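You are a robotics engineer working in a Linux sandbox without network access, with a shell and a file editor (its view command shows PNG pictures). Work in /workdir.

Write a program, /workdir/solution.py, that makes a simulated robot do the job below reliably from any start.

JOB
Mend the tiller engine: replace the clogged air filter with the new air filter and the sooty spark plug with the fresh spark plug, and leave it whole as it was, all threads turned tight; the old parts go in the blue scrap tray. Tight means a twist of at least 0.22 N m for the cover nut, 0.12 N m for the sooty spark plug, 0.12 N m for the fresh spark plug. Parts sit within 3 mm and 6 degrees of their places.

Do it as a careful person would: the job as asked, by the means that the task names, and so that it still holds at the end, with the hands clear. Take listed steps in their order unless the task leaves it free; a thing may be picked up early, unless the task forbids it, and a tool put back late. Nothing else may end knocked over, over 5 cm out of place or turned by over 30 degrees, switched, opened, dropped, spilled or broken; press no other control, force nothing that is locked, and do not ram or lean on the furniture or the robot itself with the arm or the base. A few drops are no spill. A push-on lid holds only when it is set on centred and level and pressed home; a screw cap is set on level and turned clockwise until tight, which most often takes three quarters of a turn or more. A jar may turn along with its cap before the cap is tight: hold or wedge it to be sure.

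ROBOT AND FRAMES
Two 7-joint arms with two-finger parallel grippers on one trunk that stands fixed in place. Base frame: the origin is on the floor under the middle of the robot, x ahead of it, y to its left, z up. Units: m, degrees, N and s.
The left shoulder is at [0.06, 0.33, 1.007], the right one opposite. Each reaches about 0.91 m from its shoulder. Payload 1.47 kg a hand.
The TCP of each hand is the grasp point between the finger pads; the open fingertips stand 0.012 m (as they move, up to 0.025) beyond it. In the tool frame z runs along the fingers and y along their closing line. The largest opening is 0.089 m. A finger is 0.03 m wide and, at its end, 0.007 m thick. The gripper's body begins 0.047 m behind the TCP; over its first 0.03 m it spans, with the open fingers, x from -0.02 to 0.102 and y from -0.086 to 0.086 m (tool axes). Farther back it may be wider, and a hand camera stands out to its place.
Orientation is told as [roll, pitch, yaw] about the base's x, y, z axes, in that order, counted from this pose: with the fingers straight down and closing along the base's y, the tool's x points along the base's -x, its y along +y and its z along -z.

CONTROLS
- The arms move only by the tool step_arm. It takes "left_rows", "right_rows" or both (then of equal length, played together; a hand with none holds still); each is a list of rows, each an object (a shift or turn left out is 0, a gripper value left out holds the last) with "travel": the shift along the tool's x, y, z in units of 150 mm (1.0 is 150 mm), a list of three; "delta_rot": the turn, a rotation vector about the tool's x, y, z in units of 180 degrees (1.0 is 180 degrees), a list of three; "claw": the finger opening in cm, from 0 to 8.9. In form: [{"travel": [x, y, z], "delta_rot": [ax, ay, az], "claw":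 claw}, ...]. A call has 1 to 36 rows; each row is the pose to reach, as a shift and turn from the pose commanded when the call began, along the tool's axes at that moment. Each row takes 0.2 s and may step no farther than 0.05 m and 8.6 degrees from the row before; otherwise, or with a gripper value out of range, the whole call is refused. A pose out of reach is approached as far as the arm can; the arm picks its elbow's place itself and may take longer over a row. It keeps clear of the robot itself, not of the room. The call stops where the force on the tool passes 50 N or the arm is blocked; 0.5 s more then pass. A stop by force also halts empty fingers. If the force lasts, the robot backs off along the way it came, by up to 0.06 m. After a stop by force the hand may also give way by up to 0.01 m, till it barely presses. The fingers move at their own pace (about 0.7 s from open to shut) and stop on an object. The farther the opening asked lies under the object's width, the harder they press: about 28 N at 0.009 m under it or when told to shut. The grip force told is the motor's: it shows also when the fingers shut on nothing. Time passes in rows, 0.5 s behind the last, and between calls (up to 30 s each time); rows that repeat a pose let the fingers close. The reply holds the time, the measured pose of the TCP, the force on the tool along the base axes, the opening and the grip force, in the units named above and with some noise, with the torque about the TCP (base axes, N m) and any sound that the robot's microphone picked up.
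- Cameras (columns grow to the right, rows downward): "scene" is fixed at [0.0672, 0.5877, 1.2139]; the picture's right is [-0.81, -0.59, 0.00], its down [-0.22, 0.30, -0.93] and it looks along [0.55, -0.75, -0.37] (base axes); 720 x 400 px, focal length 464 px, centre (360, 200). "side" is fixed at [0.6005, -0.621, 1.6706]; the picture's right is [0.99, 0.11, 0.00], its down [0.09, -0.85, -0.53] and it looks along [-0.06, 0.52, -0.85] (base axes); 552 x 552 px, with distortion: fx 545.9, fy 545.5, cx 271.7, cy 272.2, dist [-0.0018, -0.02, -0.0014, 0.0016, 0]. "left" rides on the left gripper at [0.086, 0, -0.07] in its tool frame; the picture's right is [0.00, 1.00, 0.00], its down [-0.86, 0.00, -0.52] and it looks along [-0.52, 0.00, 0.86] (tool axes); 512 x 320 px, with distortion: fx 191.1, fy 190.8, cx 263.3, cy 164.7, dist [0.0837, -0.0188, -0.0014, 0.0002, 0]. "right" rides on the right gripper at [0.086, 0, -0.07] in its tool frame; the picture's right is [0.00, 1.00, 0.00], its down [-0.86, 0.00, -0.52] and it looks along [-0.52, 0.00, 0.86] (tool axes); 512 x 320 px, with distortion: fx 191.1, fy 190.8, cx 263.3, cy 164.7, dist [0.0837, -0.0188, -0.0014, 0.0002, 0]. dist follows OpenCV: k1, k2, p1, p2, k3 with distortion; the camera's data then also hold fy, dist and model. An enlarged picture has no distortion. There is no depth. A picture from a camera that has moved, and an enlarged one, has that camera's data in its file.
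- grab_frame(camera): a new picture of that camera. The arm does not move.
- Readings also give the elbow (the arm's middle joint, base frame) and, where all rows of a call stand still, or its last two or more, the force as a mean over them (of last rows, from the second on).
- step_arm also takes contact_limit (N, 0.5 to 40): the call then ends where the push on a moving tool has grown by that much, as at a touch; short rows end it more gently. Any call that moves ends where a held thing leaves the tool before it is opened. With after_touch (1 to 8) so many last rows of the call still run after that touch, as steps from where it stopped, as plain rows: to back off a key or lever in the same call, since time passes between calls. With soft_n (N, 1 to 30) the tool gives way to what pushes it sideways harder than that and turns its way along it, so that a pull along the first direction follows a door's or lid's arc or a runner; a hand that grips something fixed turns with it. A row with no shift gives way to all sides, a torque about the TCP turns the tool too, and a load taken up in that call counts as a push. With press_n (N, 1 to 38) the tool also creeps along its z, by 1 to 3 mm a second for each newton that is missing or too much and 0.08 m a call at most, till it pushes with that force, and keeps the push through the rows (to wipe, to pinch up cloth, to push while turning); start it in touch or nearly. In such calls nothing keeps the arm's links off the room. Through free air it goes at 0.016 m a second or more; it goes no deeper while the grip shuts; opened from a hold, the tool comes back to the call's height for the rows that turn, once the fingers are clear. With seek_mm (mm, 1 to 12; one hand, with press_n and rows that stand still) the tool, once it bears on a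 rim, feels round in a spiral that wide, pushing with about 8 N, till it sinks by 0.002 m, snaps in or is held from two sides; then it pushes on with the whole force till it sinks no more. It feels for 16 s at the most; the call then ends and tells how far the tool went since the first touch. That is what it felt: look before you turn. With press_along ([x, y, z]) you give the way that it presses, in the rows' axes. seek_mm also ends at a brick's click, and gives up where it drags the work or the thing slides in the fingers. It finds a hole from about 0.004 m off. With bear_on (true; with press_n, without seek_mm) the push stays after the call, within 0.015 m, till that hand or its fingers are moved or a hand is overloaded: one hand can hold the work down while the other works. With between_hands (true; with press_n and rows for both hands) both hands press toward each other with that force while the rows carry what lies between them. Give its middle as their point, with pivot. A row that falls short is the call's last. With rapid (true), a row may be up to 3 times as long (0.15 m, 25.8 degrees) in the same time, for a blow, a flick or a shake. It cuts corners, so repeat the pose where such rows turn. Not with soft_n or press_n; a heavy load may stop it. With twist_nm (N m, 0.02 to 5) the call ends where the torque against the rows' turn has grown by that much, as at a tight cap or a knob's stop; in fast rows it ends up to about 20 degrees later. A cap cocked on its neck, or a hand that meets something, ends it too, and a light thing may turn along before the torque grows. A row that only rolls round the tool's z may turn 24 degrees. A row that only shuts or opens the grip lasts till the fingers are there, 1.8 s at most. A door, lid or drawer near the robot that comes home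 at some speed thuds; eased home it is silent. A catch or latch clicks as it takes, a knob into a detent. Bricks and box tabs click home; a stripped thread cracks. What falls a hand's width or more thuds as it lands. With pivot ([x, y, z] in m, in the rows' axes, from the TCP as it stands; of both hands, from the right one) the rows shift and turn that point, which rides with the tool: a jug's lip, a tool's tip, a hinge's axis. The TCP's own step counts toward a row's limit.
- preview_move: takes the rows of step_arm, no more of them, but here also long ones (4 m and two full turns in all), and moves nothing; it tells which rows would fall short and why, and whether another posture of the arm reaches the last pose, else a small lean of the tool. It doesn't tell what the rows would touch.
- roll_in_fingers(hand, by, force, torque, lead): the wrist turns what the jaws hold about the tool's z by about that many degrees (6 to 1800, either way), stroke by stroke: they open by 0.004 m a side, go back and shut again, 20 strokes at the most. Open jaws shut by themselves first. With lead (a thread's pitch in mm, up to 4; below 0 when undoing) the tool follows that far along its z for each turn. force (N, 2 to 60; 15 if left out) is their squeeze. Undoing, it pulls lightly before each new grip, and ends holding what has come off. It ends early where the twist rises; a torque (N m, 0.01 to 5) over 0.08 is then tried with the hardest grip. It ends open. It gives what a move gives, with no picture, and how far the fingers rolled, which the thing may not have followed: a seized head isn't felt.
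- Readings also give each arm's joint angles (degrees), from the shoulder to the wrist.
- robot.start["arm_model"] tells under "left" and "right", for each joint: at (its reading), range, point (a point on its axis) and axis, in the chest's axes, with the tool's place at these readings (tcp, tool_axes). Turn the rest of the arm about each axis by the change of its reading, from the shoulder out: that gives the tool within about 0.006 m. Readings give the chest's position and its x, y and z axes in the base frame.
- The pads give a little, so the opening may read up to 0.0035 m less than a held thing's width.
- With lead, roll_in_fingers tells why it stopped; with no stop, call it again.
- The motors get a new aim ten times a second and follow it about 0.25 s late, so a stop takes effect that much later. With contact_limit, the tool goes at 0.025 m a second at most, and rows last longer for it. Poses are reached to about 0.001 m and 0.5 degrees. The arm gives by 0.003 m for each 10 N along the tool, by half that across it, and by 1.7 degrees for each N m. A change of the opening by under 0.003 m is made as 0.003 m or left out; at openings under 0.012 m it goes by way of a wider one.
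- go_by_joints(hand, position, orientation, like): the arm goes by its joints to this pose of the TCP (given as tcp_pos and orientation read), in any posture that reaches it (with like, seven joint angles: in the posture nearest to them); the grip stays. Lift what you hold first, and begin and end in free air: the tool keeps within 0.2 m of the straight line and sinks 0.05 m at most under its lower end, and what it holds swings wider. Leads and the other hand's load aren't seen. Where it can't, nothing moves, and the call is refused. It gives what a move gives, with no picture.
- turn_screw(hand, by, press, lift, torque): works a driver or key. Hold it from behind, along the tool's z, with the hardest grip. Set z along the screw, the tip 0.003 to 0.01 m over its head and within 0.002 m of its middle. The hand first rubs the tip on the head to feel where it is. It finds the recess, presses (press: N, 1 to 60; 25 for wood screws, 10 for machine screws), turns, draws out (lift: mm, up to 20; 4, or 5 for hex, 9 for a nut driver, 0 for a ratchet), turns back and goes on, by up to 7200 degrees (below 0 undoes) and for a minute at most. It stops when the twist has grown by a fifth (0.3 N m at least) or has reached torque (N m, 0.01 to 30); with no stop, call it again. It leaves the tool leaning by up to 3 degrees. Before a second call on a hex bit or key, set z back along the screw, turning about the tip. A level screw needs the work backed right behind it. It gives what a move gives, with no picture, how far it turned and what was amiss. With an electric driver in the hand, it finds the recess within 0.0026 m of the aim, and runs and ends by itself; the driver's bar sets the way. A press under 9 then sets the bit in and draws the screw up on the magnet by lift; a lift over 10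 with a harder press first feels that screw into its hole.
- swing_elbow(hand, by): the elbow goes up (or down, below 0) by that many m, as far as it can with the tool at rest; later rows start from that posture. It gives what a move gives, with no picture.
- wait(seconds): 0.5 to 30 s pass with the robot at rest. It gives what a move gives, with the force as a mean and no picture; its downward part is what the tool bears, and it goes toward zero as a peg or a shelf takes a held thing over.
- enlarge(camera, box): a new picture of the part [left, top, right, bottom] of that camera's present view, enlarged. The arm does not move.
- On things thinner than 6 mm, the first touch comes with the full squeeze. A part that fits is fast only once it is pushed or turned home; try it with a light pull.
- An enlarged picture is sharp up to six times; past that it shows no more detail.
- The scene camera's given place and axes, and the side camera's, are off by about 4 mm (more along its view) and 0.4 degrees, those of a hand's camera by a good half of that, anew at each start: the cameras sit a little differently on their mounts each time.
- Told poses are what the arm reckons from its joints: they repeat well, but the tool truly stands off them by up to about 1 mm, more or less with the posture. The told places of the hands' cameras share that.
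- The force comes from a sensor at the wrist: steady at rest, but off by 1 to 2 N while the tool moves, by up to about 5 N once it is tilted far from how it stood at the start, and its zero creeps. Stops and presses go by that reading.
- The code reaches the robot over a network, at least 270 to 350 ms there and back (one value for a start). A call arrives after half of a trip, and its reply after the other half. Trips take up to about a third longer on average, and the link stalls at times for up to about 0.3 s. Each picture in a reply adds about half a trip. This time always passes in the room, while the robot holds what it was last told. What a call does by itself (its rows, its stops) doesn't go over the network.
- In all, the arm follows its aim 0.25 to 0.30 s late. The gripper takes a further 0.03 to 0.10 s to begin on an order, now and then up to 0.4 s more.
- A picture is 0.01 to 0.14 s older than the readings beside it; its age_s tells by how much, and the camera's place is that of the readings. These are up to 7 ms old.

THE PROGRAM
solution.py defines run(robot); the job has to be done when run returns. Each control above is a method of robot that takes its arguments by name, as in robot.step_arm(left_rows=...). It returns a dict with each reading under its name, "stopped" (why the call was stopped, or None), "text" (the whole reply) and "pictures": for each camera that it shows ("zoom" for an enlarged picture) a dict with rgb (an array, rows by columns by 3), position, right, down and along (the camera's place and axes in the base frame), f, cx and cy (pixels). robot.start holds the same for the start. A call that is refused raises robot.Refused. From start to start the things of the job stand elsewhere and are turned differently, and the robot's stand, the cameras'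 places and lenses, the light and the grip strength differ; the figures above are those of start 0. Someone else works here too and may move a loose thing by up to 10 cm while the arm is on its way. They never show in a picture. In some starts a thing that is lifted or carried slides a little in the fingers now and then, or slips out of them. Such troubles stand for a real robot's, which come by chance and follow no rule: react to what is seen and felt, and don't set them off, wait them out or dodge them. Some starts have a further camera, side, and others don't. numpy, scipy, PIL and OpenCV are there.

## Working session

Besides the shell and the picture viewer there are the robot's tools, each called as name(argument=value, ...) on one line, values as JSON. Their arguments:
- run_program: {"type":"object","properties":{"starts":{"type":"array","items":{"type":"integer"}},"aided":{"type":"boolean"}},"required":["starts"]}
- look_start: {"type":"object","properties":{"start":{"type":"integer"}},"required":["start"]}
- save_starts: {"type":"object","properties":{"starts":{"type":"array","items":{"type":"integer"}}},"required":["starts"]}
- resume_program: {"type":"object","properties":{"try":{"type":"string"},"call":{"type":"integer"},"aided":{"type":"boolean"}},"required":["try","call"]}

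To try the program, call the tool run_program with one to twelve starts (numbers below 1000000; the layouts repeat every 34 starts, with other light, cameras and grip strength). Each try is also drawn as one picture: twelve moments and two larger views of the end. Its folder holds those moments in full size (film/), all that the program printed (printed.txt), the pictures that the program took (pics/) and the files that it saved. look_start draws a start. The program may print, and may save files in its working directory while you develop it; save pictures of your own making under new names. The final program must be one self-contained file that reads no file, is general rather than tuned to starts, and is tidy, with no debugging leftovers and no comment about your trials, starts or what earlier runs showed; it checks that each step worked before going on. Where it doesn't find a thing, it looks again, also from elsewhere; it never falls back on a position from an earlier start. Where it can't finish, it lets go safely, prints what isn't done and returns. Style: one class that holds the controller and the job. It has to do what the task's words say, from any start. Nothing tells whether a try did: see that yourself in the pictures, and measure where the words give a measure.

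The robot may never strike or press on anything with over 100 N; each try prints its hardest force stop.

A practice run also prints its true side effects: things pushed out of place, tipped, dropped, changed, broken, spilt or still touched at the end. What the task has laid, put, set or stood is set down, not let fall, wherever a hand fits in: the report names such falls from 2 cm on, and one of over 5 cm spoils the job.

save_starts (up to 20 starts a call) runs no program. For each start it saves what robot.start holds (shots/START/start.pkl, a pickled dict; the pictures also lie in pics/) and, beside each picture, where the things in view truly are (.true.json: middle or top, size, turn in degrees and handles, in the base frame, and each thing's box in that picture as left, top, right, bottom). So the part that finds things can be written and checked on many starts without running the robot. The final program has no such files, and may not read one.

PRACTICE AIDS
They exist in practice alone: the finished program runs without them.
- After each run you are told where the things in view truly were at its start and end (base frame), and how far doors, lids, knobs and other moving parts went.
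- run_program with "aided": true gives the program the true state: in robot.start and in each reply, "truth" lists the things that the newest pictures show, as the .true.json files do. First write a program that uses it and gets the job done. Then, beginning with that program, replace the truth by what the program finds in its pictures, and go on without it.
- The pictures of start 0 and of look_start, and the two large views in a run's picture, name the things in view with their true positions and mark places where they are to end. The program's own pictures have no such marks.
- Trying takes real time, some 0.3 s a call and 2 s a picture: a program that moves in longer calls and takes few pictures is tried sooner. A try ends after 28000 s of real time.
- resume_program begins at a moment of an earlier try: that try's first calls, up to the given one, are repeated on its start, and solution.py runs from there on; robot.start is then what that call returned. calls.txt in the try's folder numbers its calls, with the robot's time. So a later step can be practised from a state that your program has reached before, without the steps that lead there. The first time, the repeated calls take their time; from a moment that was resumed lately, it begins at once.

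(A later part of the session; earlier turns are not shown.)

```bash
cd /workdir; sed -n 420,888p dev/core.py
```

```text
                       + 0.15 * abs(self.stretch(pose)[1]), pose, opening)

    def waist_grasps(self, place):
        """Ways to take the lying plug from the side so that it can be stood up."""
        heading = np.degrees(np.arctan2(place[1, 2], place[0, 2]))
        options = []
        for station, pitch in itertools.product((PLUG_WAIST, PLUG_WAIST - 3, PLUG_WAIST + 3), (18, 10)):
            pose = self.frame(self.carried(place, (0, 0, station)), heading, pitch)
            pose[2, 3] = self.bench + 15.5 * np.sin(np.radians(pitch))
            options.append((abs(station - PLUG_WAIST) + abs(pitch - 18), pose, 24))
        return options

    def shifting_grasps(self, place):
        """Ways to take the lying plug that are good enough to move it."""
        heading = np.degrees(np.arctan2(place[1, 2], place[0, 2]))
        for pitch in (0, -15, 15, -30, 30, -40, 40):
            lean = np.radians(pitch)
            for turn, station in itertools.product((0, 180), (43, 30, 18, 10, 52)):
                pose = self.frame(self.carried(place, (0, 0, station)), heading + turn, pitch)
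                pose[2, 3] = self.bench + 15.5 * abs(np.sin(lean))
                yield abs(pitch) + abs(station - 43), pose, 24 if station > 42 else 32
            middle = np.append(self.carried(place, (0, 0, PLUG_LENGTH / 2))[:2], self.bench)
            for turn, slope, shift in itertools.product((-90, 90), (0, 10), (0,) if pitch else (0, -9, 9)):
                sloped = self.frame(middle + (0, 0, 0.75 * slope), heading, slope)
                pose = sloped @ self.leaning(np.zeros(3), turn, pitch) @ self.frame((shift, 0, -7.5))
                yield 60 + abs(pitch) + abs(shift) - slope, pose, 74

    def grasps(self, name):
        place = self.places[name]
        if place[2, 2] > 0.9:
            options = list(self.standing_grasps(name, place))
            return itertools.chain(self.free_poses(options, [name], 6), self.free_poses(options, [name], 2))
        return itertools.chain(self.free_poses(self.waist_grasps(place), [name], 3, 175),
                               self.free_poses(self.shifting_grasps(place), [name], 2))

    def hover(self, name):
        """Bring the open hand before a part that is seen to be there; return the grasp."""
        for looks in range(7):
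            for grasp, self.claw in itertools.islice(self.grasps(name), 10):
                gap, angle = self.apart(self.backed(grasp, HOVER), self.pose())
                if looks and gap < 12 and angle < 10:
                    return grasp
                poses = self.route(self.backed(grasp, HOVER))
                if poses:
                    break
            else:
                raise RuntimeError(f'no way to take the {name}')
            self.follow(poses)
            self.locate(name)
        raise RuntimeError(f'the {name} is never where it was seen')

    def close_on(self, name, least=None, most=None):
        """Shut the fingers; tell whether they hold something of the expected width."""
        opening = self.claw
        self.set_claw(0)
        if not (least or HOLDS[name][1] - 4) < self.width() < (most or HOLDS[name][1] + 5):
            self.set_claw(opening)
            return False
        self.held, self.in_hand = name, inv(self.pose()) @ self.places.pop(name)
        return True

    def square_up(self):
        """Turn the fingers round a plug's hexagon till they lie on its flats."""
        skew = 30 - np.degrees(np.arccos(min(self.width() / 24, 1)))
        for turn in (skew, -2 * skew, skew + 30):
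            if self.width() > 21.7:
                name = self.held
                self.release(HOLDS[name][2])
                self.roll(turn)
                self.places[name] = self.frame(self.places[name][:3, 3], self.heading(self.pose()))
                if not self.close_on(name):
                    raise RuntimeError(f'lost the grip on the {name}')

    def release(self, opening):
        """Open the fingers, and note where the part stays."""
        name, self.held = self.held, None
        self.places[name] = self.pose() @ self.in_hand
        self.set_claw(opening)

    def withdraw(self):
        self.slide(self.backed(self.pose(), HOVER))

    def take(self, name):
        """Grip a loose part."""
        for _ in range(4):
            grasp = self.hover(name)
            place = self.places[name]
            self.settle(self.backed(grasp, 35))
            if place[2, 2] > 0.9:
                widths, arrived = (), not self.feel(grasp, 4, 4)
            else:
                widths, arrived = (self.claw - 22, self.claw - 3), self.land(grasp, 6, self.backed)
                arrived = arrived and (inv(grasp) @ self.pose())[2, 3] < 5
                self.slide(self.backed(self.pose(), 0.8))
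            if arrived and self.close_on(name, *widths):
                self.in_hand[1, 3] = (inv(grasp) @ place)[1, 3]
                if name == NEW_PLUG and place[2, 2] > 0.9:
                    self.square_up()
                self.note_attitude()
                return
            self.log('missed', name, arrived, self.width(), (inv(grasp) @ self.pose())[:3, 3])
            self.slide(self.backed(grasp, HOVER))
        raise RuntimeError(f'the {name} could not be gripped')

    def note_attitude(self):
        """Remember how the part lay when it was gripped, apart from the hand's heading."""
        self.taken_as = self.frame(heading=-self.heading(self.pose())) @ self.pose() @ self.in_hand

    def resting(self, name, pose, spot):
        """A pose shifted so that the part rests with its middle over a spot."""
        points = self.carried(pose, self.cloud(name))
        return self.frame(spot - np.append(points.mean(0)[:2], points[:, 2].min())) @ pose

    def placings(self, options):
        """Of (cost, pose) options for the held part, the hand's poses that have room, the cheapest first."""
        hands = [(cost, pose @ inv(self.in_hand), self.loose_opening()) for cost, pose in options]
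        return (pose for pose, _ in self.free_poses(hands, margin=2))

    def loose_opening(self):
        return min(self.width() + 14, 76)

    def set_down(self, hands):
        """Lower the held part at the first of some hand poses to which there is a way, and let go."""
        name = self.held
        goal = self.raised(self.travel(self.raised(pose, SPARE) for pose in hands), -SPARE)
        if not self.feel(self.raised(goal, -6), 1.5):
            raise RuntimeError(f'nothing bears the {name}')
        place = goal @ self.in_hand
        self.release(self.loose_opening())
        self.places[name] = place
        self.withdraw()

    def park(self):
        """Set the held part down on a free piece of the bench, the same way up as it was taken."""
        attitude = self.resting(self.held, self.taken_as, np.zeros(3))
        options = []
        for x, y in itertools.product(range(-130, 131, 20), range(-290, -60, 20)):
            spot = self.carried(self.places[ENGINE], (x, y, 0))
            room = self.gaps(spot + np.outer((10, 40, 80), (0, 0, 1))).min()
            for turn in (0, -45, 45, -90, 90, -135, 135) if room > 55 else ():
                far = max(norm((spot - self.shoulder())[:2]) - 560, 0)
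                options.append((0.1 * np.hypot(x, y) - room + 0.05 * abs(turn) + 0.4 * far,
                                self.frame(spot, self.bearing(spot) + turn) @ attitude))

        def handy(hand):
            place = hand @ self.in_hand
            if self.held == NEW_PLUG:
                return next(self.free_poses(self.waist_grasps(place)[:1], (), 18, 120), None)
            return self.stretch(self.frame(place[:3, 3] + (0, 0, 120)))[0] > 20

        self.set_down(filter(handy, self.placings(options)))

    def drag(self):
        """Pull the plug, held by its ends, along the bench into the open."""
        start, points = self.pose(), self.load(self.width())

        def room(goal):
            gaps = [self.gaps(self.carried(pose, points)).min() for pose in self.line(start, goal, 6)]
            on_bench = (inv(self.places[ENGINE]) @ goal)[0, 3] > -135
            return on_bench and self.within_reach(goal, 175), min(*gaps, 0), np.minimum(gaps, 30).sum()

        goal = max((self.frame(55 * self.frame(heading=way)[:3, 0]) @ start for way in range(0, 360, 15)), key=room)
        self.log('drag', goal[:3, 3] - start[:3, 3], room(goal), self.width())
        self.feel(goal, 4, 6)
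        self.release(self.loose_opening())
        self.withdraw()

    def tray_options(self):
        """Poses of the held part in the tray: the filter upright in a corner, the plug nearly lying."""
        name, options = self.held, []
        points = self.cloud(name)
        leans = (0, -12, -24, -32) if name == OLD_FILTER else (-47, -40, -30, -20)
        tray = self.places[TRAY]
        for lean, turn in itertools.product(leans, (0, -30, 30, -60, 60, -90, 90)):
            way = self.frame(heading=self.bearing(tray[:3, 3]) + turn)
            rocking = (lean / 2 if name == OLD_FILTER else 0, 0, 0)
            attitude = way @ self.resting(name, self.frame(pitch=lean) @ self.in_hand, np.array(rocking))
            for x, y in itertools.product(range(-34, 35, 17), range(-54, 55, 18)):
                pose = self.frame(self.carried(tray, (x, y, 4))) @ attitude
                if self.gaps(self.carried(self.raised(pose, 8), points)).min() > 6:
                    across = self.frame(heading=self.bearing(tray[:3, 3]))[:3, 1] @ tray[:3, :2] @ (x, y)
                    aside = -2 * abs(across) if name == OLD_FILTER else 0.2 * np.hypot(x, y)
                    options.append((3 * abs(lean - leans[0]) + 0.1 * abs(turn) + aside, pose))
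        return options

    def lay_in_tray(self):
        """Set the held part down in the tray, after a look at the tray from above it."""
        for _ in range(4):
            tray = self.places[TRAY]
            self.travel(self.raised(pose, 50) for pose in self.placings(self.tray_options()))
            self.locate(TRAY)
            if OLD_FILTER in self.places:
                self.places[OLD_FILTER] = self.places[TRAY] @ inv(tray) @ self.places[OLD_FILTER]
            if self.apart(tray, self.places[TRAY])[0] < 8:
                break
        name = self.held
        self.set_down(self.placings(self.tray_options()))
        self.locate(name)

    # ------------------------------------------------------------------ the engine's parts

    def seat(self, name):
        """Where a part belongs."""
        seat = self.places[ENGINE] @ self.frame(SEATS[name][0], 90)
        seat[:2, 3] = self.axes.get(SEATS[name][0][:2], seat[:2, 3])
        return seat

    def on_seat(self, name):
        offset = (inv(self.seat(name)) @ self.places[name])[:3, 3]
        return norm(offset[:2]) < 8 and abs(offset[2]) < 12

    def in_tray(self, name):
        middle = self.carried(inv(self.places[TRAY]) @ self.places[name], self.cloud(name).mean(0))
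        return (np.abs(middle) < (68, 88, 45)).all()

    def turned_grasp(self, name, side):
        """The grasp of a threaded part that leaves the wrist the longest stroke away from one side."""
        place = self.places[name]
        height, _, _, period = HOLDS[name]
        end = self.bearing(place[:3, 3]) + side * WRIST_TURN
        heading = end - side * ((side * (end - self.heading(place)) + 3) % period - 3)
        return self.frame(place[:3, 3] + (0, 0, height), heading)

    def wrist_turn(self):
        return self.stretch(self.pose())[1]

    def roll(self, angle, step=22, pitch=0.0, **options):
        """Turn the hand about its own axis; return the angle turned and whether it was stopped."""
        start = self.pose()
        angles = np.linspace(0, angle, int(abs(angle) / step) + 2)[1:]
        stopped = self.play([start @ self.frame((0, 0, pitch * a / 360), a) for a in angles], **options)
        return self.wrist_turn() - self.stretch(start)[1], stopped

    def regrip(self, side):
        """Let go of the threaded part, swing the wrist to one side and grip it again."""
        name = self.held
        self.release(46 if name == NUT else 34)
        self.places[name][:2, 3] = self.seat(name)[:2, 3]
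        grasp = self.turned_grasp(name, side)
        self.roll(self.stretch(grasp)[1] - self.wrist_turn())
        self.settle(grasp)
        if not self.close_on(name):
            raise RuntimeError(f'lost the grip on the {name}')

    def note_level(self, height):
        """Note that the held part stands on its thread at a height above its seat."""
        place = self.frame(self.seat(self.held)[:3, 3] + (0, 0, height), self.heading(self.pose()))
        self.in_hand = inv(self.pose()) @ place

    def comes_free(self):
        """Pull lightly at the held part: lift it clear if it comes, else go back."""
        start = self.pose()
        if not self.feel(self.raised(start, 9), 1.5, 4):
            return True
        self.play([self.raised(self.pose(), start[2, 3] - self.pose()[2, 3])])
        return False

    def grip_threaded(self, name):
        """Grip the nut or the old plug where it sits."""
        self.claw = HOLDS[name][2]
        self.travel([self.backed(self.turned_grasp(name, -1), HOVER)])
        self.locate(name)
        grasp = self.turned_grasp(name, -1)
        self.settle(self.backed(grasp, 35))
        if name == NUT:
            self.land(grasp, 8)
            self.log('knob', self.pose()[2, 3] - self.bench)
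        elif self.feel(grasp, 4, 4):
            raise RuntimeError(f'something is in the way of the {name}')
        self.settle(grasp)
        if not self.close_on(name):
            raise RuntimeError(f'the {name} could not be gripped')
        if name != NUT:
            self.square_up()

    def unscrew(self, name):
        """Undo a threaded part and end holding it; the hand's path tells where its axis is."""
        self.grip_threaded(name)
        grips, turned = [], 0.0
        for _ in range(STROKES):
            stroke = WRIST_TURN - self.wrist_turn()
            grips.append(self.pose())
            for _ in range(2):
                turned += self.roll(stroke / 2, pitch=PITCH)[0]
                grips.append(self.pose())
            across = np.array([grip[:2, 1] for grip in grips])
            offsets = [grip[:2, 1] @ grip[:2, 3] for grip in grips]
            self.axes[SEATS[name][0][:2]] = np.linalg.lstsq(across, offsets, rcond=None)[0]
            self.note_level(min(PITCH * turned / 360, 7))
            if turned > 720 and self.comes_free():
                self.note_attitude()
                self.log('free', name, turned, self.seat(name)[:2, 3])
                return
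            self.regrip(-1)
        raise RuntimeError(f'the {name} does not come off')

    def upright_in_hand(self):
        """The hand's pose that stands the held part upright at the origin, with the hand's heading 0."""
        hand = inv(self.in_hand)
        return self.frame(heading=-self.heading(hand)) @ hand

    def over_seat(self, turns):
        """Carry the held part to above its seat; return the hand's pose that has it seated."""
        seat, rise = self.seat(self.held)[:3, 3], SEATS[self.held][1] + SPARE
        poses = [self.frame(seat + (0, 0, rise), self.bearing(seat) + turn) @ self.upright_in_hand() for turn in turns]
        return self.raised(self.travel(pose for pose in poses if self.within_reach(pose, 160)), -rise)

    def screw_in(self):
        """Start the held part on its thread, run it down and tighten it."""
        name = self.held
        home = self.over_seat((WRIST_TURN, 120, 90, 60))
        for shift in (0, 1.5, -1.5, 3, -3):
            self.land(self.raised(home, SEATS[name][1]) @ self.frame((shift, 0, 0)), 8)
            self.log('start', name, shift, self.pose()[2, 3] - home[2, 3])
            turned = -self.roll(-WRIST_TURN - self.wrist_turn(), 12, PITCH, twist_nm=0.15)[0]
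            if not self.comes_free():
                break
            self.roll(turned)
        else:
            raise RuntimeError(f'the {name} does not take on its thread')
        seated = False
        for _ in range(STROKES):
            self.note_level(max(6.4 - PITCH * turned / 360, 0))
            self.regrip(1)
            if seated and self.tighten():
                break
            angle, seated = self.roll(-WRIST_TURN - self.wrist_turn(), 12, PITCH, twist_nm=0.15)
            turned -= angle
        else:
            raise RuntimeError(f'the {name} does not get tight')
        self.log('tight', name, turned)
        self.release(46 if name == NUT else 34)
        self.withdraw()

    def tighten(self):
        """Turn the seated part on in small steps; tell whether the twist has come up to its mark."""
        mark, idle = TIGHT[self.held], self.twist()
        angle, stopped = self.roll(-85, 2.5, PITCH, twist_nm=0.7 * mark)
        twists = [0.0]
        for _ in range(18 if stopped else 0):
            self.roll(-1.8)
            twists.append(self.twist() - idle)
            if np.mean(twists[-2:]) > mark:
                break
        self.log('tighten', angle, np.array(twists), self.width())
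        return np.mean(twists[-2:]) > mark

    def slip_on(self):
        """Lower the held filter or cover over the stud onto its seat."""
        name = self.held
        home = self.over_seat((np.clip(self.wrist_turn(), -120, 120), 0, -90, 90))
        self.settle(self.raised(home, SEATS[name][1] + SPARE))
        for _ in range(3):
            self.feel(self.raised(home, -4), 2.5, 4)
            self.log('slip_on', name, self.pose()[2, 3] - home[2, 3])
            if self.pose()[2, 3] - home[2, 3] < SPARE:
                break
            self.seek(5)
            self.log('seek', name, self.pose()[2, 3] - home[2, 3])
            home[:2, 3] = self.pose()[:2, 3]
        else:
            raise RuntimeError(f'the {name} does not go onto the stud')
        self.release(HOLDS[name][2])
        self.places[name] = self.seat(name)
        self.withdraw()

    def by_waist(self):
        """Whether the plug is held so that the hand can stand it up."""
        tip = self.in_hand[:3, 3]
        return self.in_hand[0, 2] > 0.9 and self.in_hand[2, 2] > 0 and tip[0] < -34 and self.width() < 16

    def stand_in_block(self):
        """Stand the plug, held from the side, in the block's hole."""
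        block = self.places[BLOCK]
        mouth = self.carried(block, (0, 0, 24))
        options = [(abs(turn - 60), self.frame(mouth, self.bearing(mouth) + turn) @ self.upright_in_hand(), 26)
                   for turn in (*range(40, 101, 10), *range(-100, -39, 10))]
        goal, _ = next(self.free_poses(options, [BLOCK], 10, 180), (None, None))
        if goal is None:
            raise RuntimeError('no room for the hand at the block')
        hanging = self.frame(goal[:3, 3] + (0, 0, 50), self.heading(goal))
        hanging = self.travel(self.raised(hanging, by) for by in (0, 50, 100))
        self.raise_elbow()
        self.travel([self.raised(goal, SPARE)])
        self.log('level', np.round(self.reading[self.hand + '_joint angles']), self.reading[self.hand + '_elbow'])
        for shift in HOPS:
            self.land(self.frame(shift) @ goal, 14)
            self.log('block', shift, goal[2, 3] - self.pose()[2, 3])
            if goal[2, 3] - self.pose()[2, 3] > 6:
                break
            self.slide(self.raised(self.pose(), 5))
        else:
            raise RuntimeError('the plug does not go into the block')
        self.release(26)
        self.places[NEW_PLUG] = self.frame(block[:3, 3] + (0, 0, BLOCK_FLOOR), self.heading(goal) + 90)
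        self.withdraw()
        self.travel([hanging])
        self.raise_elbow()
        self.log('back', np.round(self.reading[self.hand + '_joint angles']), self.reading[self.hand + '_elbow'])

    def raise_elbow(self):
        if self.reading[self.hand + '_elbow'][2] < self.shoulder()[2] / 1000 + 0.2:
            self.reading = self.robot.swing_elbow(hand=self.hand, by=0.25)

    # ------------------------------------------------------------------ the job

    def choose_hand(self):
        """Of the hands that reach the engine, work with the one nearer the block; put the other aside."""
        spots = [self.raised(self.seat(COVER), 145), self.raised(self.seat(OLD_PLUG), 65)]

        def merit(hand):
            return (min(5, *(self.stretch(spot, hand)[0] for spot in spots)),
                    self.stretch(self.places[BLOCK], hand)[0])

        for self.hand, aside in zip(sorted(('left', 'right'), key=merit), (True, False)):
            side = 1 if self.hand == 'left' else -1
            self.roll(-side * self.reading[self.hand + '_joint angles'][6])
            if aside:
                self.slide(self.frame(self.shoulder() + (240, 120 * side, 120), 27 * side))

    def remove(self, name):
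        """Take a part off the engine and end holding it."""
        if name in (NUT, OLD_PLUG):
            self.unscrew(name)
        else:
            self.take(name)
            self.slide(self.raised(self.pose(), SEATS[name][1] + SPARE), 12)

    def put_aside(self, name):
        if self.on_seat(name):
            self.remove(name)
            self.park()

    def scrap(self, name):
        if name not in self.places:
            self.places[name] = self.seat(name)
        if self.on_seat(name):
            self.remove(name)
        elif not self.in_tray(name):
            self.take(name)
        if self.held:
            self.lay_in_tray()

    def fit(self, name):
        """Bring a part into the hand so that it hangs straight, and put it on the engine."""
        for _ in range(7):
            self.remove(name) if self.on_seat(name) else self.take(name)
            if self.in_hand[2, 2] > 0.995:
                return self.screw_in() if name in TIGHT else self.slip_on()
            if name == NEW_PLUG and self.by_waist():
                self.stand_in_block()
            elif name == NEW_PLUG and self.width() > 40:
                self.drag()
            else:
                self.park()
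        raise RuntimeError(f'the {name} cannot be taken upright')

    def do(self, step, name):
        """Do a step; if the part slips from the fingers, find it and begin the step again."""
        for _ in range(4):
            try:
                return step(name)
            except LookupError:
                self.recover(name)
        raise RuntimeError(f'the {name} keeps slipping')

    def steps(self):
        return [(self.put_aside, NUT), (self.put_aside, COVER), (self.scrap, OLD_FILTER), (self.fit, NEW_FILTER),
                (self.fit, COVER), (self.fit, NUT), (self.scrap, OLD_PLUG), (self.fit, NEW_PLUG)]
```

```bash
cd /workdir; cat dev/eye.py; echo ------; cat dev/aided.py; echo -----; cat dev/data.py dev/vis.py dev/v6.py
```

```text
    # ------------------------------------------------------------------ seeing

    def project(self, picture, points):
        """Where points show in a picture."""
        axes = np.array([picture['right'], picture['down'], picture['along']])
        seen = (points - 1000 * np.array(picture['position'])) @ axes.T - self.mount
        flat = seen[..., :2] / np.maximum(seen[..., 2:], 0.3 * norm(seen, axis=-1, keepdims=True))
        if picture.get('dist') is not None:
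            square = np.minimum((flat ** 2).sum(-1, keepdims=True), 2.5)
            flat = flat * (1 + picture['dist'][0] * square + picture['dist'][1] * square ** 2)
        return flat * (picture['f'], picture.get('fy') or picture['f']) + (picture['cx'], picture['cy'])

    @staticmethod
    def corners(kind, low, high):
        """The corners of a solid; a cylinder has many."""
        if kind == 'box':
            return np.array(list(itertools.product(*zip(low, high))), float)
        angles = np.radians(np.arange(0, 360, 60 if kind == 'hex' else 12))
        unit = np.array([(np.cos(angle), np.sin(angle), end) for angle in angles for end in (-1, 1)])
        return (np.roll(unit, kind == 'x', 1) * np.subtract(high, low) + np.add(low, high)) / 2

    def outlines(self, picture, solids, pose, above=0):
        """The colours and outlines of those solids that reach above a height, from the farthest to the nearest."""
        bodies = [(colour, self.carried(pose, self.corners(kind, low, high))) for kind, colour, low, high in solids]
        bodies.sort(key=lambda body: -norm(body[1].mean(0) - 1000 * np.array(picture['position'])))
        return [(colour, cv2.convexHull(np.float32(self.project(picture, points)))[:, 0])
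                for colour, points in bodies if points[:, 2].max() > above]

    def in_view(self, picture, sought=None, above=0):
        """The part of a picture that is filled neither by the hand nor by other things above a height."""
        fingers = [('box', None, np.subtract(low, 2) * (1, side, 1), np.add(high, 2) * (1, side, 1))
                   for low, high in self.finger(self.width()) for side in (-1, 1)]
        things = [(SHAPES[name], place) for name, place in self.places.items() if name != sought]
        if self.held:
            things.append((SHAPES[self.held], self.pose() @ self.in_hand))
        mask = np.ones(picture['rgb'].shape[:2], np.float32)
        for solids, pose in [(fingers, self.pose()), *things]:
            for _, outline in self.outlines(picture, solids, pose, above):
                cv2.fillConvexPoly(mask, np.int32(outline), 0)
        return cv2.erode(mask, np.ones((5, 5)))

    def balance(self, picture):
        """Take the grey of the bench from a whole picture."""
        pixels = picture['rgb'][self.in_view(picture) > 0]
        self.grey = np.median(pixels[pixels.mean(1) >= np.percentile(pixels.mean(1), 45)], 0)

    def study(self, picture, name, pose):
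        """Maps of a picture: how well each pixel suits the colours of a thing, and how the edges run."""
        middle = self.middle(name, pose)
        shown = self.in_view(picture, name, middle[2])
        logs = np.float32(np.log((picture['rgb'] + 8.0) / (self.grey + 8)))
        logs = cv2.GaussianBlur(logs, (0, 0), 0.8)
        light, red, blue = logs.mean(2), logs[..., 0] - logs[..., 1], logs[..., 2] - logs[..., 1]
        bench = np.float32(shown * (np.hypot(red, blue) < 0.08) * (np.abs(light) < 0.7) + 1e-4)
        span = (int(70 * picture['f'] / norm(middle - 1000 * np.array(picture['position']))) | 1,) * 2
        features = np.dstack([light, red, blue, light - cv2.blur(light * bench, span) / cv2.blur(bench, span)])
        maps = {}
        for colour in {solid[1] for solid in SHAPES[name]} - {None}:
            low, high = np.float32(COLOURS[colour]).T
            maps[colour] = shown * np.clip((np.minimum(features - low, high - features) / np.float32(SOFTNESS)).min(2), -1, 1)
        across, down = (cv2.Sobel(logs, -1, *order, scale=1 / 8) for order in ((1, 0), (0, 1)))
        edges = np.dstack([(across ** 2 - down ** 2).sum(2), 2 * (across * down).sum(2)])
        maps['edges'] = edges * (shown / ((across ** 2 + down ** 2).sum(2) + 0.002))[..., None]
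        return maps

    def sketch(self, picture, name, pose):
        """Draw a thing as the picture would show it: a layer for each map, and the corner of the drawing."""
        outlines = self.outlines(picture, SHAPES[name], pose)
        points = np.clip(np.vstack([outline for _, outline in outlines]), -60, np.add(picture['rgb'].shape[1::-1], 60))
        corner = np.floor(points.min(0)) - 1
        size = np.int32(points.max(0) - corner + 2)[::-1]
        colours, labels, edges = [None, None], np.zeros(size, np.uint8), np.zeros((*size, 2), np.float32)
        for colour, outline in outlines:
            colours += [colour] * (colour not in colours)
            fixed = np.int32(16 * (outline - corner))
            cv2.fillConvexPoly(labels, fixed, colours.index(colour, 1), shift=4)
            cv2.fillConvexPoly(edges, fixed, (0, 0), shift=4)
            run = np.roll(outline, 1, 0) - outline
            for start, end, angle in zip(fixed.tolist(), np.roll(fixed, 1, 0).tolist(), 2 * np.arctan2(run[:, 1], run[:, 0], dtype=float)):
                cv2.line(edges, start, end, (-np.cos(angle), -np.sin(angle)), shift=4)
        layers = {colour: np.float32((labels == index) / max(np.count_nonzero(labels), 1))
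                  for index, colour in enumerate(colours) if colour}
        layers["edges"] = np.float32(2 * edges / max(np.count_nonzero(edges.any(2)), 1))
        return layers, corner

    def match(self, picture, maps, name, pose, radius):
        """Shift a thing over the bench, by up to a radius, to where it suits the maps best; return score and pose."""
        layers, corner = self.sketch(picture, name, pose)
        pixels = self.project(picture, self.middle(name, pose) + np.eye(3) * (1, 1, 0))
        slope = (pixels[:2] - pixels[2]).T
        margin = np.int32(np.minimum(radius * np.abs(slope).sum(1), 150)) + 1
        size = layers['edges'].shape[1::-1] + 2 * margin
        crop = np.column_stack([np.eye(2), margin - corner])
        parts = {key: cv2.matchTemplate(cv2.warpAffine(maps[key], crop, size, flags=cv2.INTER_NEAREST), layer, cv2.TM_CCORR)
                 for key, layer in layers.items()}
        scores = cv2.GaussianBlur(sum(parts.values()), (0, 0), 1)
        _, score, _, peak = cv2.minMaxLoc(scores)
        self.parts = {k: round(float(v[peak[1], peak[0]]), 2) for k, v in parts.items()}
        return score, self.frame(np.append(np.linalg.lstsq(slope, peak - margin, rcond=None)[0], 0)) @ pose

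    def middle(self, name, pose):
        corners = np.vstack([solid[2:] for solid in SHAPES[name]])
        return self.carried(pose, (corners.min(0) + corners.max(0)) / 2)

    def turned(self, name, pose, angle):
        """A pose turned about the upright through the thing's middle."""
        middle = self.middle(name, pose)
        return self.frame(middle, angle) @ self.frame(-middle) @ pose

    def recognise(self, picture, name, guesses, radius):
        """The score and pose of the best match near any of some guesses."""
        maps = self.study(picture, name, guesses[0])

        def best(poses, within):
            return max((self.match(picture, maps, name, pose, within) for pose in poses), key=lambda found: found[0])

        score, pose = best(guesses, radius)
        for step in (6, 3, 1.5, 0.7):
            angles = (0,) if name in ROUND else (0, -step, step)
            score, pose = best([self.turned(name, pose, angle) for angle in angles], 2 * step + 2)
        return score, pose

    def headings(self, name, pose):
        """A pose turned in all the ways that look different."""
        return [self.turned(name, pose, angle) for angle in (TURNS[name] if pose[2, 2] > 0.5 else range(0, 360, 15))]

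    def resting_pose(self, name, spot):
        """How a thing would stand or lie on the bench at a spot."""
        pose = self.frame((*spot[:2], self.bench))
        if name in (OLD_PLUG, NEW_PLUG):
            return pose @ self.frame((0, PLUG_LENGTH / 2, 14), 0, 0, 98)
        return pose @ self.frame(pitch=27 * (name == LEAFLET))

    def candidates(self, picture, name, spots, spacing):
        """The likeliest poses of a thing near some spots of the bench, the best first."""
        poses = [self.resting_pose(name, spot) for spot in spots]
        maps = self.study(picture, name, poses[len(poses) // 2])
        found, distinct = [], []
        for pose in poses:
            pixel = self.project(picture, pose[:3, 3])
            if (pixel > 0).all() and (pixel < picture['rgb'].shape[1::-1]).all():
                found += [self.match(picture, maps, name, turned, 0.6 * spacing) for turned in self.headings(name, pose)]
        for _, pose in sorted(found, key=lambda match: -match[0]):
            if all(norm(self.middle(name, pose) - self.middle(name, other)) > 25 for other in distinct):
                distinct.append(pose)
                self.cand = getattr(self, 'cand', []) + [_]
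                if len(distinct) == 4:
                    break
        return distinct
------

import json, traceback, os
TRUE = {NUT: 'cover nut', COVER: 'air cleaner cover', OLD_FILTER: 'clogged air filter', NEW_FILTER: 'new air filter',
        OLD_PLUG: 'sooty spark plug', NEW_PLUG: 'fresh spark plug', TRAY: 'blue scrap tray'}
HEIGHT = {NUT: 20, COVER: 67, OLD_FILTER: 48, NEW_FILTER: 48, OLD_PLUG: 64.5, NEW_PLUG: 64.5}
class Aided(Mender):
    def __init__(s, robot):
        super().__init__(robot); s.truth = {}; s.note(robot.start); s.shots = []
    def note(s, rep):
        tr = rep.get('truth') or []
        for t in tr: s.truth[t['name']] = t
        return [t['name'] for t in tr]
    def log(s, *a):
        with open('log.txt', 'a') as f: print(f"{s.reading['time_s']:.0f} c{s.robot.count}", *[np.round(x, 2) if isinstance(x, (float, np.ndarray)) else x for x in a], file=f)
    def true_place(s, name):
        t = s.truth[TRUE[name]]
        if name == TRAY: return s.frame(np.array(t['top']) * 1000 - (0, 0, 4), t['yaw'] + 90)
        c = np.array(t['centre']) * 1000
        P = s.frame(c, t['yaw'], 0, t['tilt'])
        return s.backed(P, -HEIGHT[name] / 2)
    def zoom_at(s, point, radius, tag):
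        pic = s.robot.grab_frame(camera=s.hand); s.note(pic); pic = pic['pictures'][s.hand]
        d = np.array(point) / 1000 - pic['position']; z = d @ pic['along']
        x, y = d @ pic['right'] / z, d @ pic['down'] / z; g = 1 + 0.0837 * (x * x + y * y) - 0.0188 * (x * x + y * y) ** 2
        u, v = pic['cx'] + pic['f'] * x * g, pic['cy'] + pic['f'] * y * g
        r = min(max(radius / 1000 / z * pic['f'], 27), 159)
        u = np.clip(u, 1.6 * r, 512 - 1.6 * r); v = np.clip(v, r, 320 - r)
        rep = s.robot.enlarge(camera=s.hand, box=[int(u - 1.6 * r), int(v - r), int(u + 1.6 * r), int(v + r)]); s.note(rep)
        s.shots.append({'tag': tag, 'position': list(map(float, rep['pictures']['zoom']['position'])), 'f': float(rep['pictures']['zoom']['f']), 'pose': s.pose().tolist(), 'width': s.width(), 'hand': s.hand, 'held': s.held,
                        'in_hand': None if s.held is None else s.in_hand.tolist(), 'truth': dict(s.truth)})
        json.dump(s.shots, open('shots.json', 'w'))
    def locate(s, name):
        old = s.places[name]
        s.zoom_at(s.carried(old, s.cloud(name).mean(0)), 130 if name == TRAY else 50, name)
        if TRUE.get(name) in s.truth and not (name == OLD_PLUG and s.truth[TRUE[name]]['tilt'] > 10):
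            s.places[name] = s.true_place(name)
            if s.apart(old, s.places[name])[0] > 2.5: s.log('moved', name, old[:3, 3], s.places[name][:3, 3], s.truth[TRUE[name]].get('tilt'))
    def check(s, tag):
        name = s.held; P = s.pose() @ s.in_hand
        s.zoom_at(s.carried(P, s.cloud(name).mean(0)), 45, 'held ' + name)
        if TRUE[name] in s.truth:
            t = s.truth[TRUE[name]]; c = s.carried(P, (0, 0, HEIGHT[name] / 2))
            s.log('held', tag, name, 'off', np.round(s.pose()[:3, :3].T @ (np.array(t['centre']) * 1000 - c), 1), 'tilt', t['tilt'], round(np.degrees(np.arccos(min(P[2, 2], 1)))), 'w', s.width(), 'g', s.reading[s.hand + '_grasp_force'])
    def travel(s, goals):
        goal = super().travel(goals)
        if s.held: s.check('travel')
        return goal
    def survey(s):
        stud = np.array(s.truth['cover nut']['centre']) * 1000
        E = s.places[ENGINE] = s.frame((stud[0], stud[1], 740))
        s.places[BLOCK] = E @ s.frame((-50, -138, 0))
        s.places[LEAFLET] = E @ s.frame((215, 150, 0), 0, 30)
        s.choose_hand()
        mid = s.carried(E, (20, 40, 0)); b = s.bearing(mid)
        for y in (-80, 160):
            cam = s.carried(E, (-40, y, 420))
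            P = s.frame(cam, s.bearing(cam), -30) @ s.frame((-86, 0, -95))
            s.places.update({n: s.seat(n) for n in (NUT, COVER, OLD_PLUG)})
            s.travel([P]); s.zoom_at(s.carried(E, (30, y, 0)), 250, 'overview')
        for n in (NEW_FILTER, NEW_PLUG, TRAY): s.places[n] = s.true_place(n)
        s.claw = 60
        c = s.carried(s.places[BLOCK], (0, 0, 24))
        s.travel(s.frame(c + (0, 0, HOVER), s.bearing(c) + t) for t in (0, 45, -45, 90, -90)); s.zoom_at(c, 45, 'block')
        for turn in (30,):
            c = s.seat(NUT)[:3, 3]
            s.travel([s.frame(c + (0, 0, HOVER), s.bearing(c) + turn)]); s.zoom_at(c - (0, 0, 10), 55, 'calib')
        s.log('hand', s.hand)
    def recover(s, name):
        P = s.pose() @ s.in_hand
        s.log('DROP', name, 'at', P[:3, 3], s.reading['stopped'])
        s.places[name] = P; s.set_claw(70); s.reading = s.robot.wait(seconds=1)
        del s.places[name]
        c = P[:3, 3].copy(); c[2] = 740; cam = c + (-30, 0, 330)
        s.travel([s.frame(cam, s.bearing(cam), -25) @ s.frame((-86, 0, -95))])
        s.zoom_at(c, 200, 'dropped ' + name)
        s.places[name] = s.true_place(name); t = s.truth[TRUE[name]]
        s.zoom_at(np.array(t['centre']) * 1000, 60, 'dropped2 ' + name)
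        s.log('  lies', t['centre'], t['yaw'], t['tilt'])
        if t['tilt'] > 10: raise RuntimeError('tipped')
class Watchdog:
    def __init__(s, robot, calls=1100, seconds=1700):
        s.robot, s.count, s.calls, s.start, s.Refused = robot, 0, calls, robot.start, robot.Refused
        s.until = robot.start['time_s'] + seconds; s.now = 0
    def __getattr__(s, name):
        def call(**kw):
            s.count += 1
            if s.count > s.calls or s.now > s.until: raise KeyboardInterrupt('watchdog')
            rep = getattr(s.robot, name)(**kw); s.now = rep.get('time_s') or s.now
            if name == 'preview_move' and 'every row is in reach' not in rep['text']:
                with open('log.txt', 'a') as f: print('   preview:', rep['text'][:200], file=f)
            return rep
        return call
def run(robot):
    import pickle
    m = Aided(Watchdog(robot))
    try:
        m.survey()
        for i, (step, name) in enumerate(m.steps()):
            pickle.dump({k: v for k, v in vars(m).items() if k not in ('robot', 'shots', 'reading')}, open(f'state{i}.pkl', 'wb'))
            m.log('step', i, name); m.do(step, name)
        m.log('DONE'); print('DONE')
    except BaseException as e:
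        m.log('FAILED', traceback.format_exc()[-900:], m.reading['stopped'], m.reading[m.hand + '_joint angles']); print('FAILED', repr(e)[:150])
-----
import json,glob,os,sys,numpy as np
sys.path.insert(0,'/workdir/dev')
from util import *
def shots(pattern='0{17,19,20}'):
    out=[]
    for d in sorted(glob.glob('/workdir/runs/01[79]_*')+glob.glob('/workdir/runs/02[01]_*')):
        if not os.path.exists(d+'/shots.json'): continue
        zs={}
        for f in sorted(glob.glob(d+'/pics/*_zoom.json')):
            j=json.load(open(f)); zs.setdefault((tuple(np.round(j['position'],4)),round(j['f'])),f[:-5])
        for s in json.load(open(d+'/shots.json')):
            f=zs.get((tuple(np.round(s['position'],4)),round(s['f'])))
            if f:
                n=int(os.path.basename(f)[:3]); s['zoom']=f; s['full']=max(g for g in glob.glob(f'{d}/pics/*_{s["hand"]}.png') if int(os.path.basename(g)[:3])<n)[:-4]; s['run']=os.path.basename(d); s['start']=int(d.split('start')[-1]); out.append(s)
    return out
if __name__=='__main__':
    from collections import Counter
    S=shots(); print(Counter(s['tag'] for s in S)); print(sorted({s['start'] for s in S})); print(sum(os.path.exists(s['full']+'.png') for s in S),len(S))
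import sys,json,time; sys.path.insert(0,'/workdir/dev')
from data import *
src=open('/workdir/dev/core.py').read()+open('/workdir/dev/eye.py').read()+open('/workdir/dev/aided.py').read()
import pickle
exec(src)
class R: pass
def mk(s):
    r=R(); r.start=pickle.load(open(f'/workdir/shots/{s["start"]}/start.pkl','rb')); m=Aided(r); m.mount=np.zeros(3); m.hand=s['hand']
    tr=json.load(open('/workdir/runs/'+s['run']+'/shots.json'))[0]['truth'] if s['run'] not in FIRST else FIRST[s['run']]; FIRST[s['run']]=tr
    stud=np.array(tr['air cleaner cover']['centre'])*1000
    m.truth=s['truth']; E=m.places[ENGINE]=m.frame((stud[0],stud[1],740)); m.places[BLOCK]=E@m.frame((-50,-138,0))
    for n in TRUE:
        if TRUE[n] in m.truth: m.places[n]=m.true_place(n)
    P=np.array(s['pose']); m.pose=lambda:P; m.width=lambda:s['width']; m.log=lambda *a:0
    return m
FIRST={}
def overlay(m,pic,names,im=None,poses=None):
    im=pic['rgb'][:,:,::-1].copy() if im is None else im
    for n in names:
        for c,o in m.outlines(pic,SHAPES[n],(poses or m.places)[n]): cv2.polylines(im,[np.int32(o*16)],True,(0,255,0),1,cv2.LINE_AA,4)
    return im
S=shots()
from vis import *
cv2.setNumThreads(1)
import glob
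part=int(sys.argv[1])
for st in range(part,34,2):
    r=R(); r.start=pickle.load(open(f'/workdir/shots/{st}/start.pkl','rb')); m=Mender(r); th={}
    for f in glob.glob(f'/workdir/shots/{st}/pics/*.true.json'):
        for t in json.load(open(f))['things']: th[t['name']]=t
    stud=np.array(th['cover nut']['centre'][:2])*1000; line=f'{st:2d}'; t=time.time()
    for m.hand in ('right','left'):
        pic=r.start['pictures'][m.hand]; m.balance(pic); m.cand=[]
        c=m.candidates(pic,ENGINE,list(itertools.product(range(450,851,100),range(-500,401,100))),100)
        sc,P=m.recognise(pic,ENGINE,m.headings(ENGINE,c[0]),20)
        line+=f' | {sc:.2f} 2nd {m.cand[1]:.2f} err {norm(P[:2,3]-stud):3.0f} h {m.heading(P):4.1f}'
    print(line,f'{time.time()-t:.1f}s')
```

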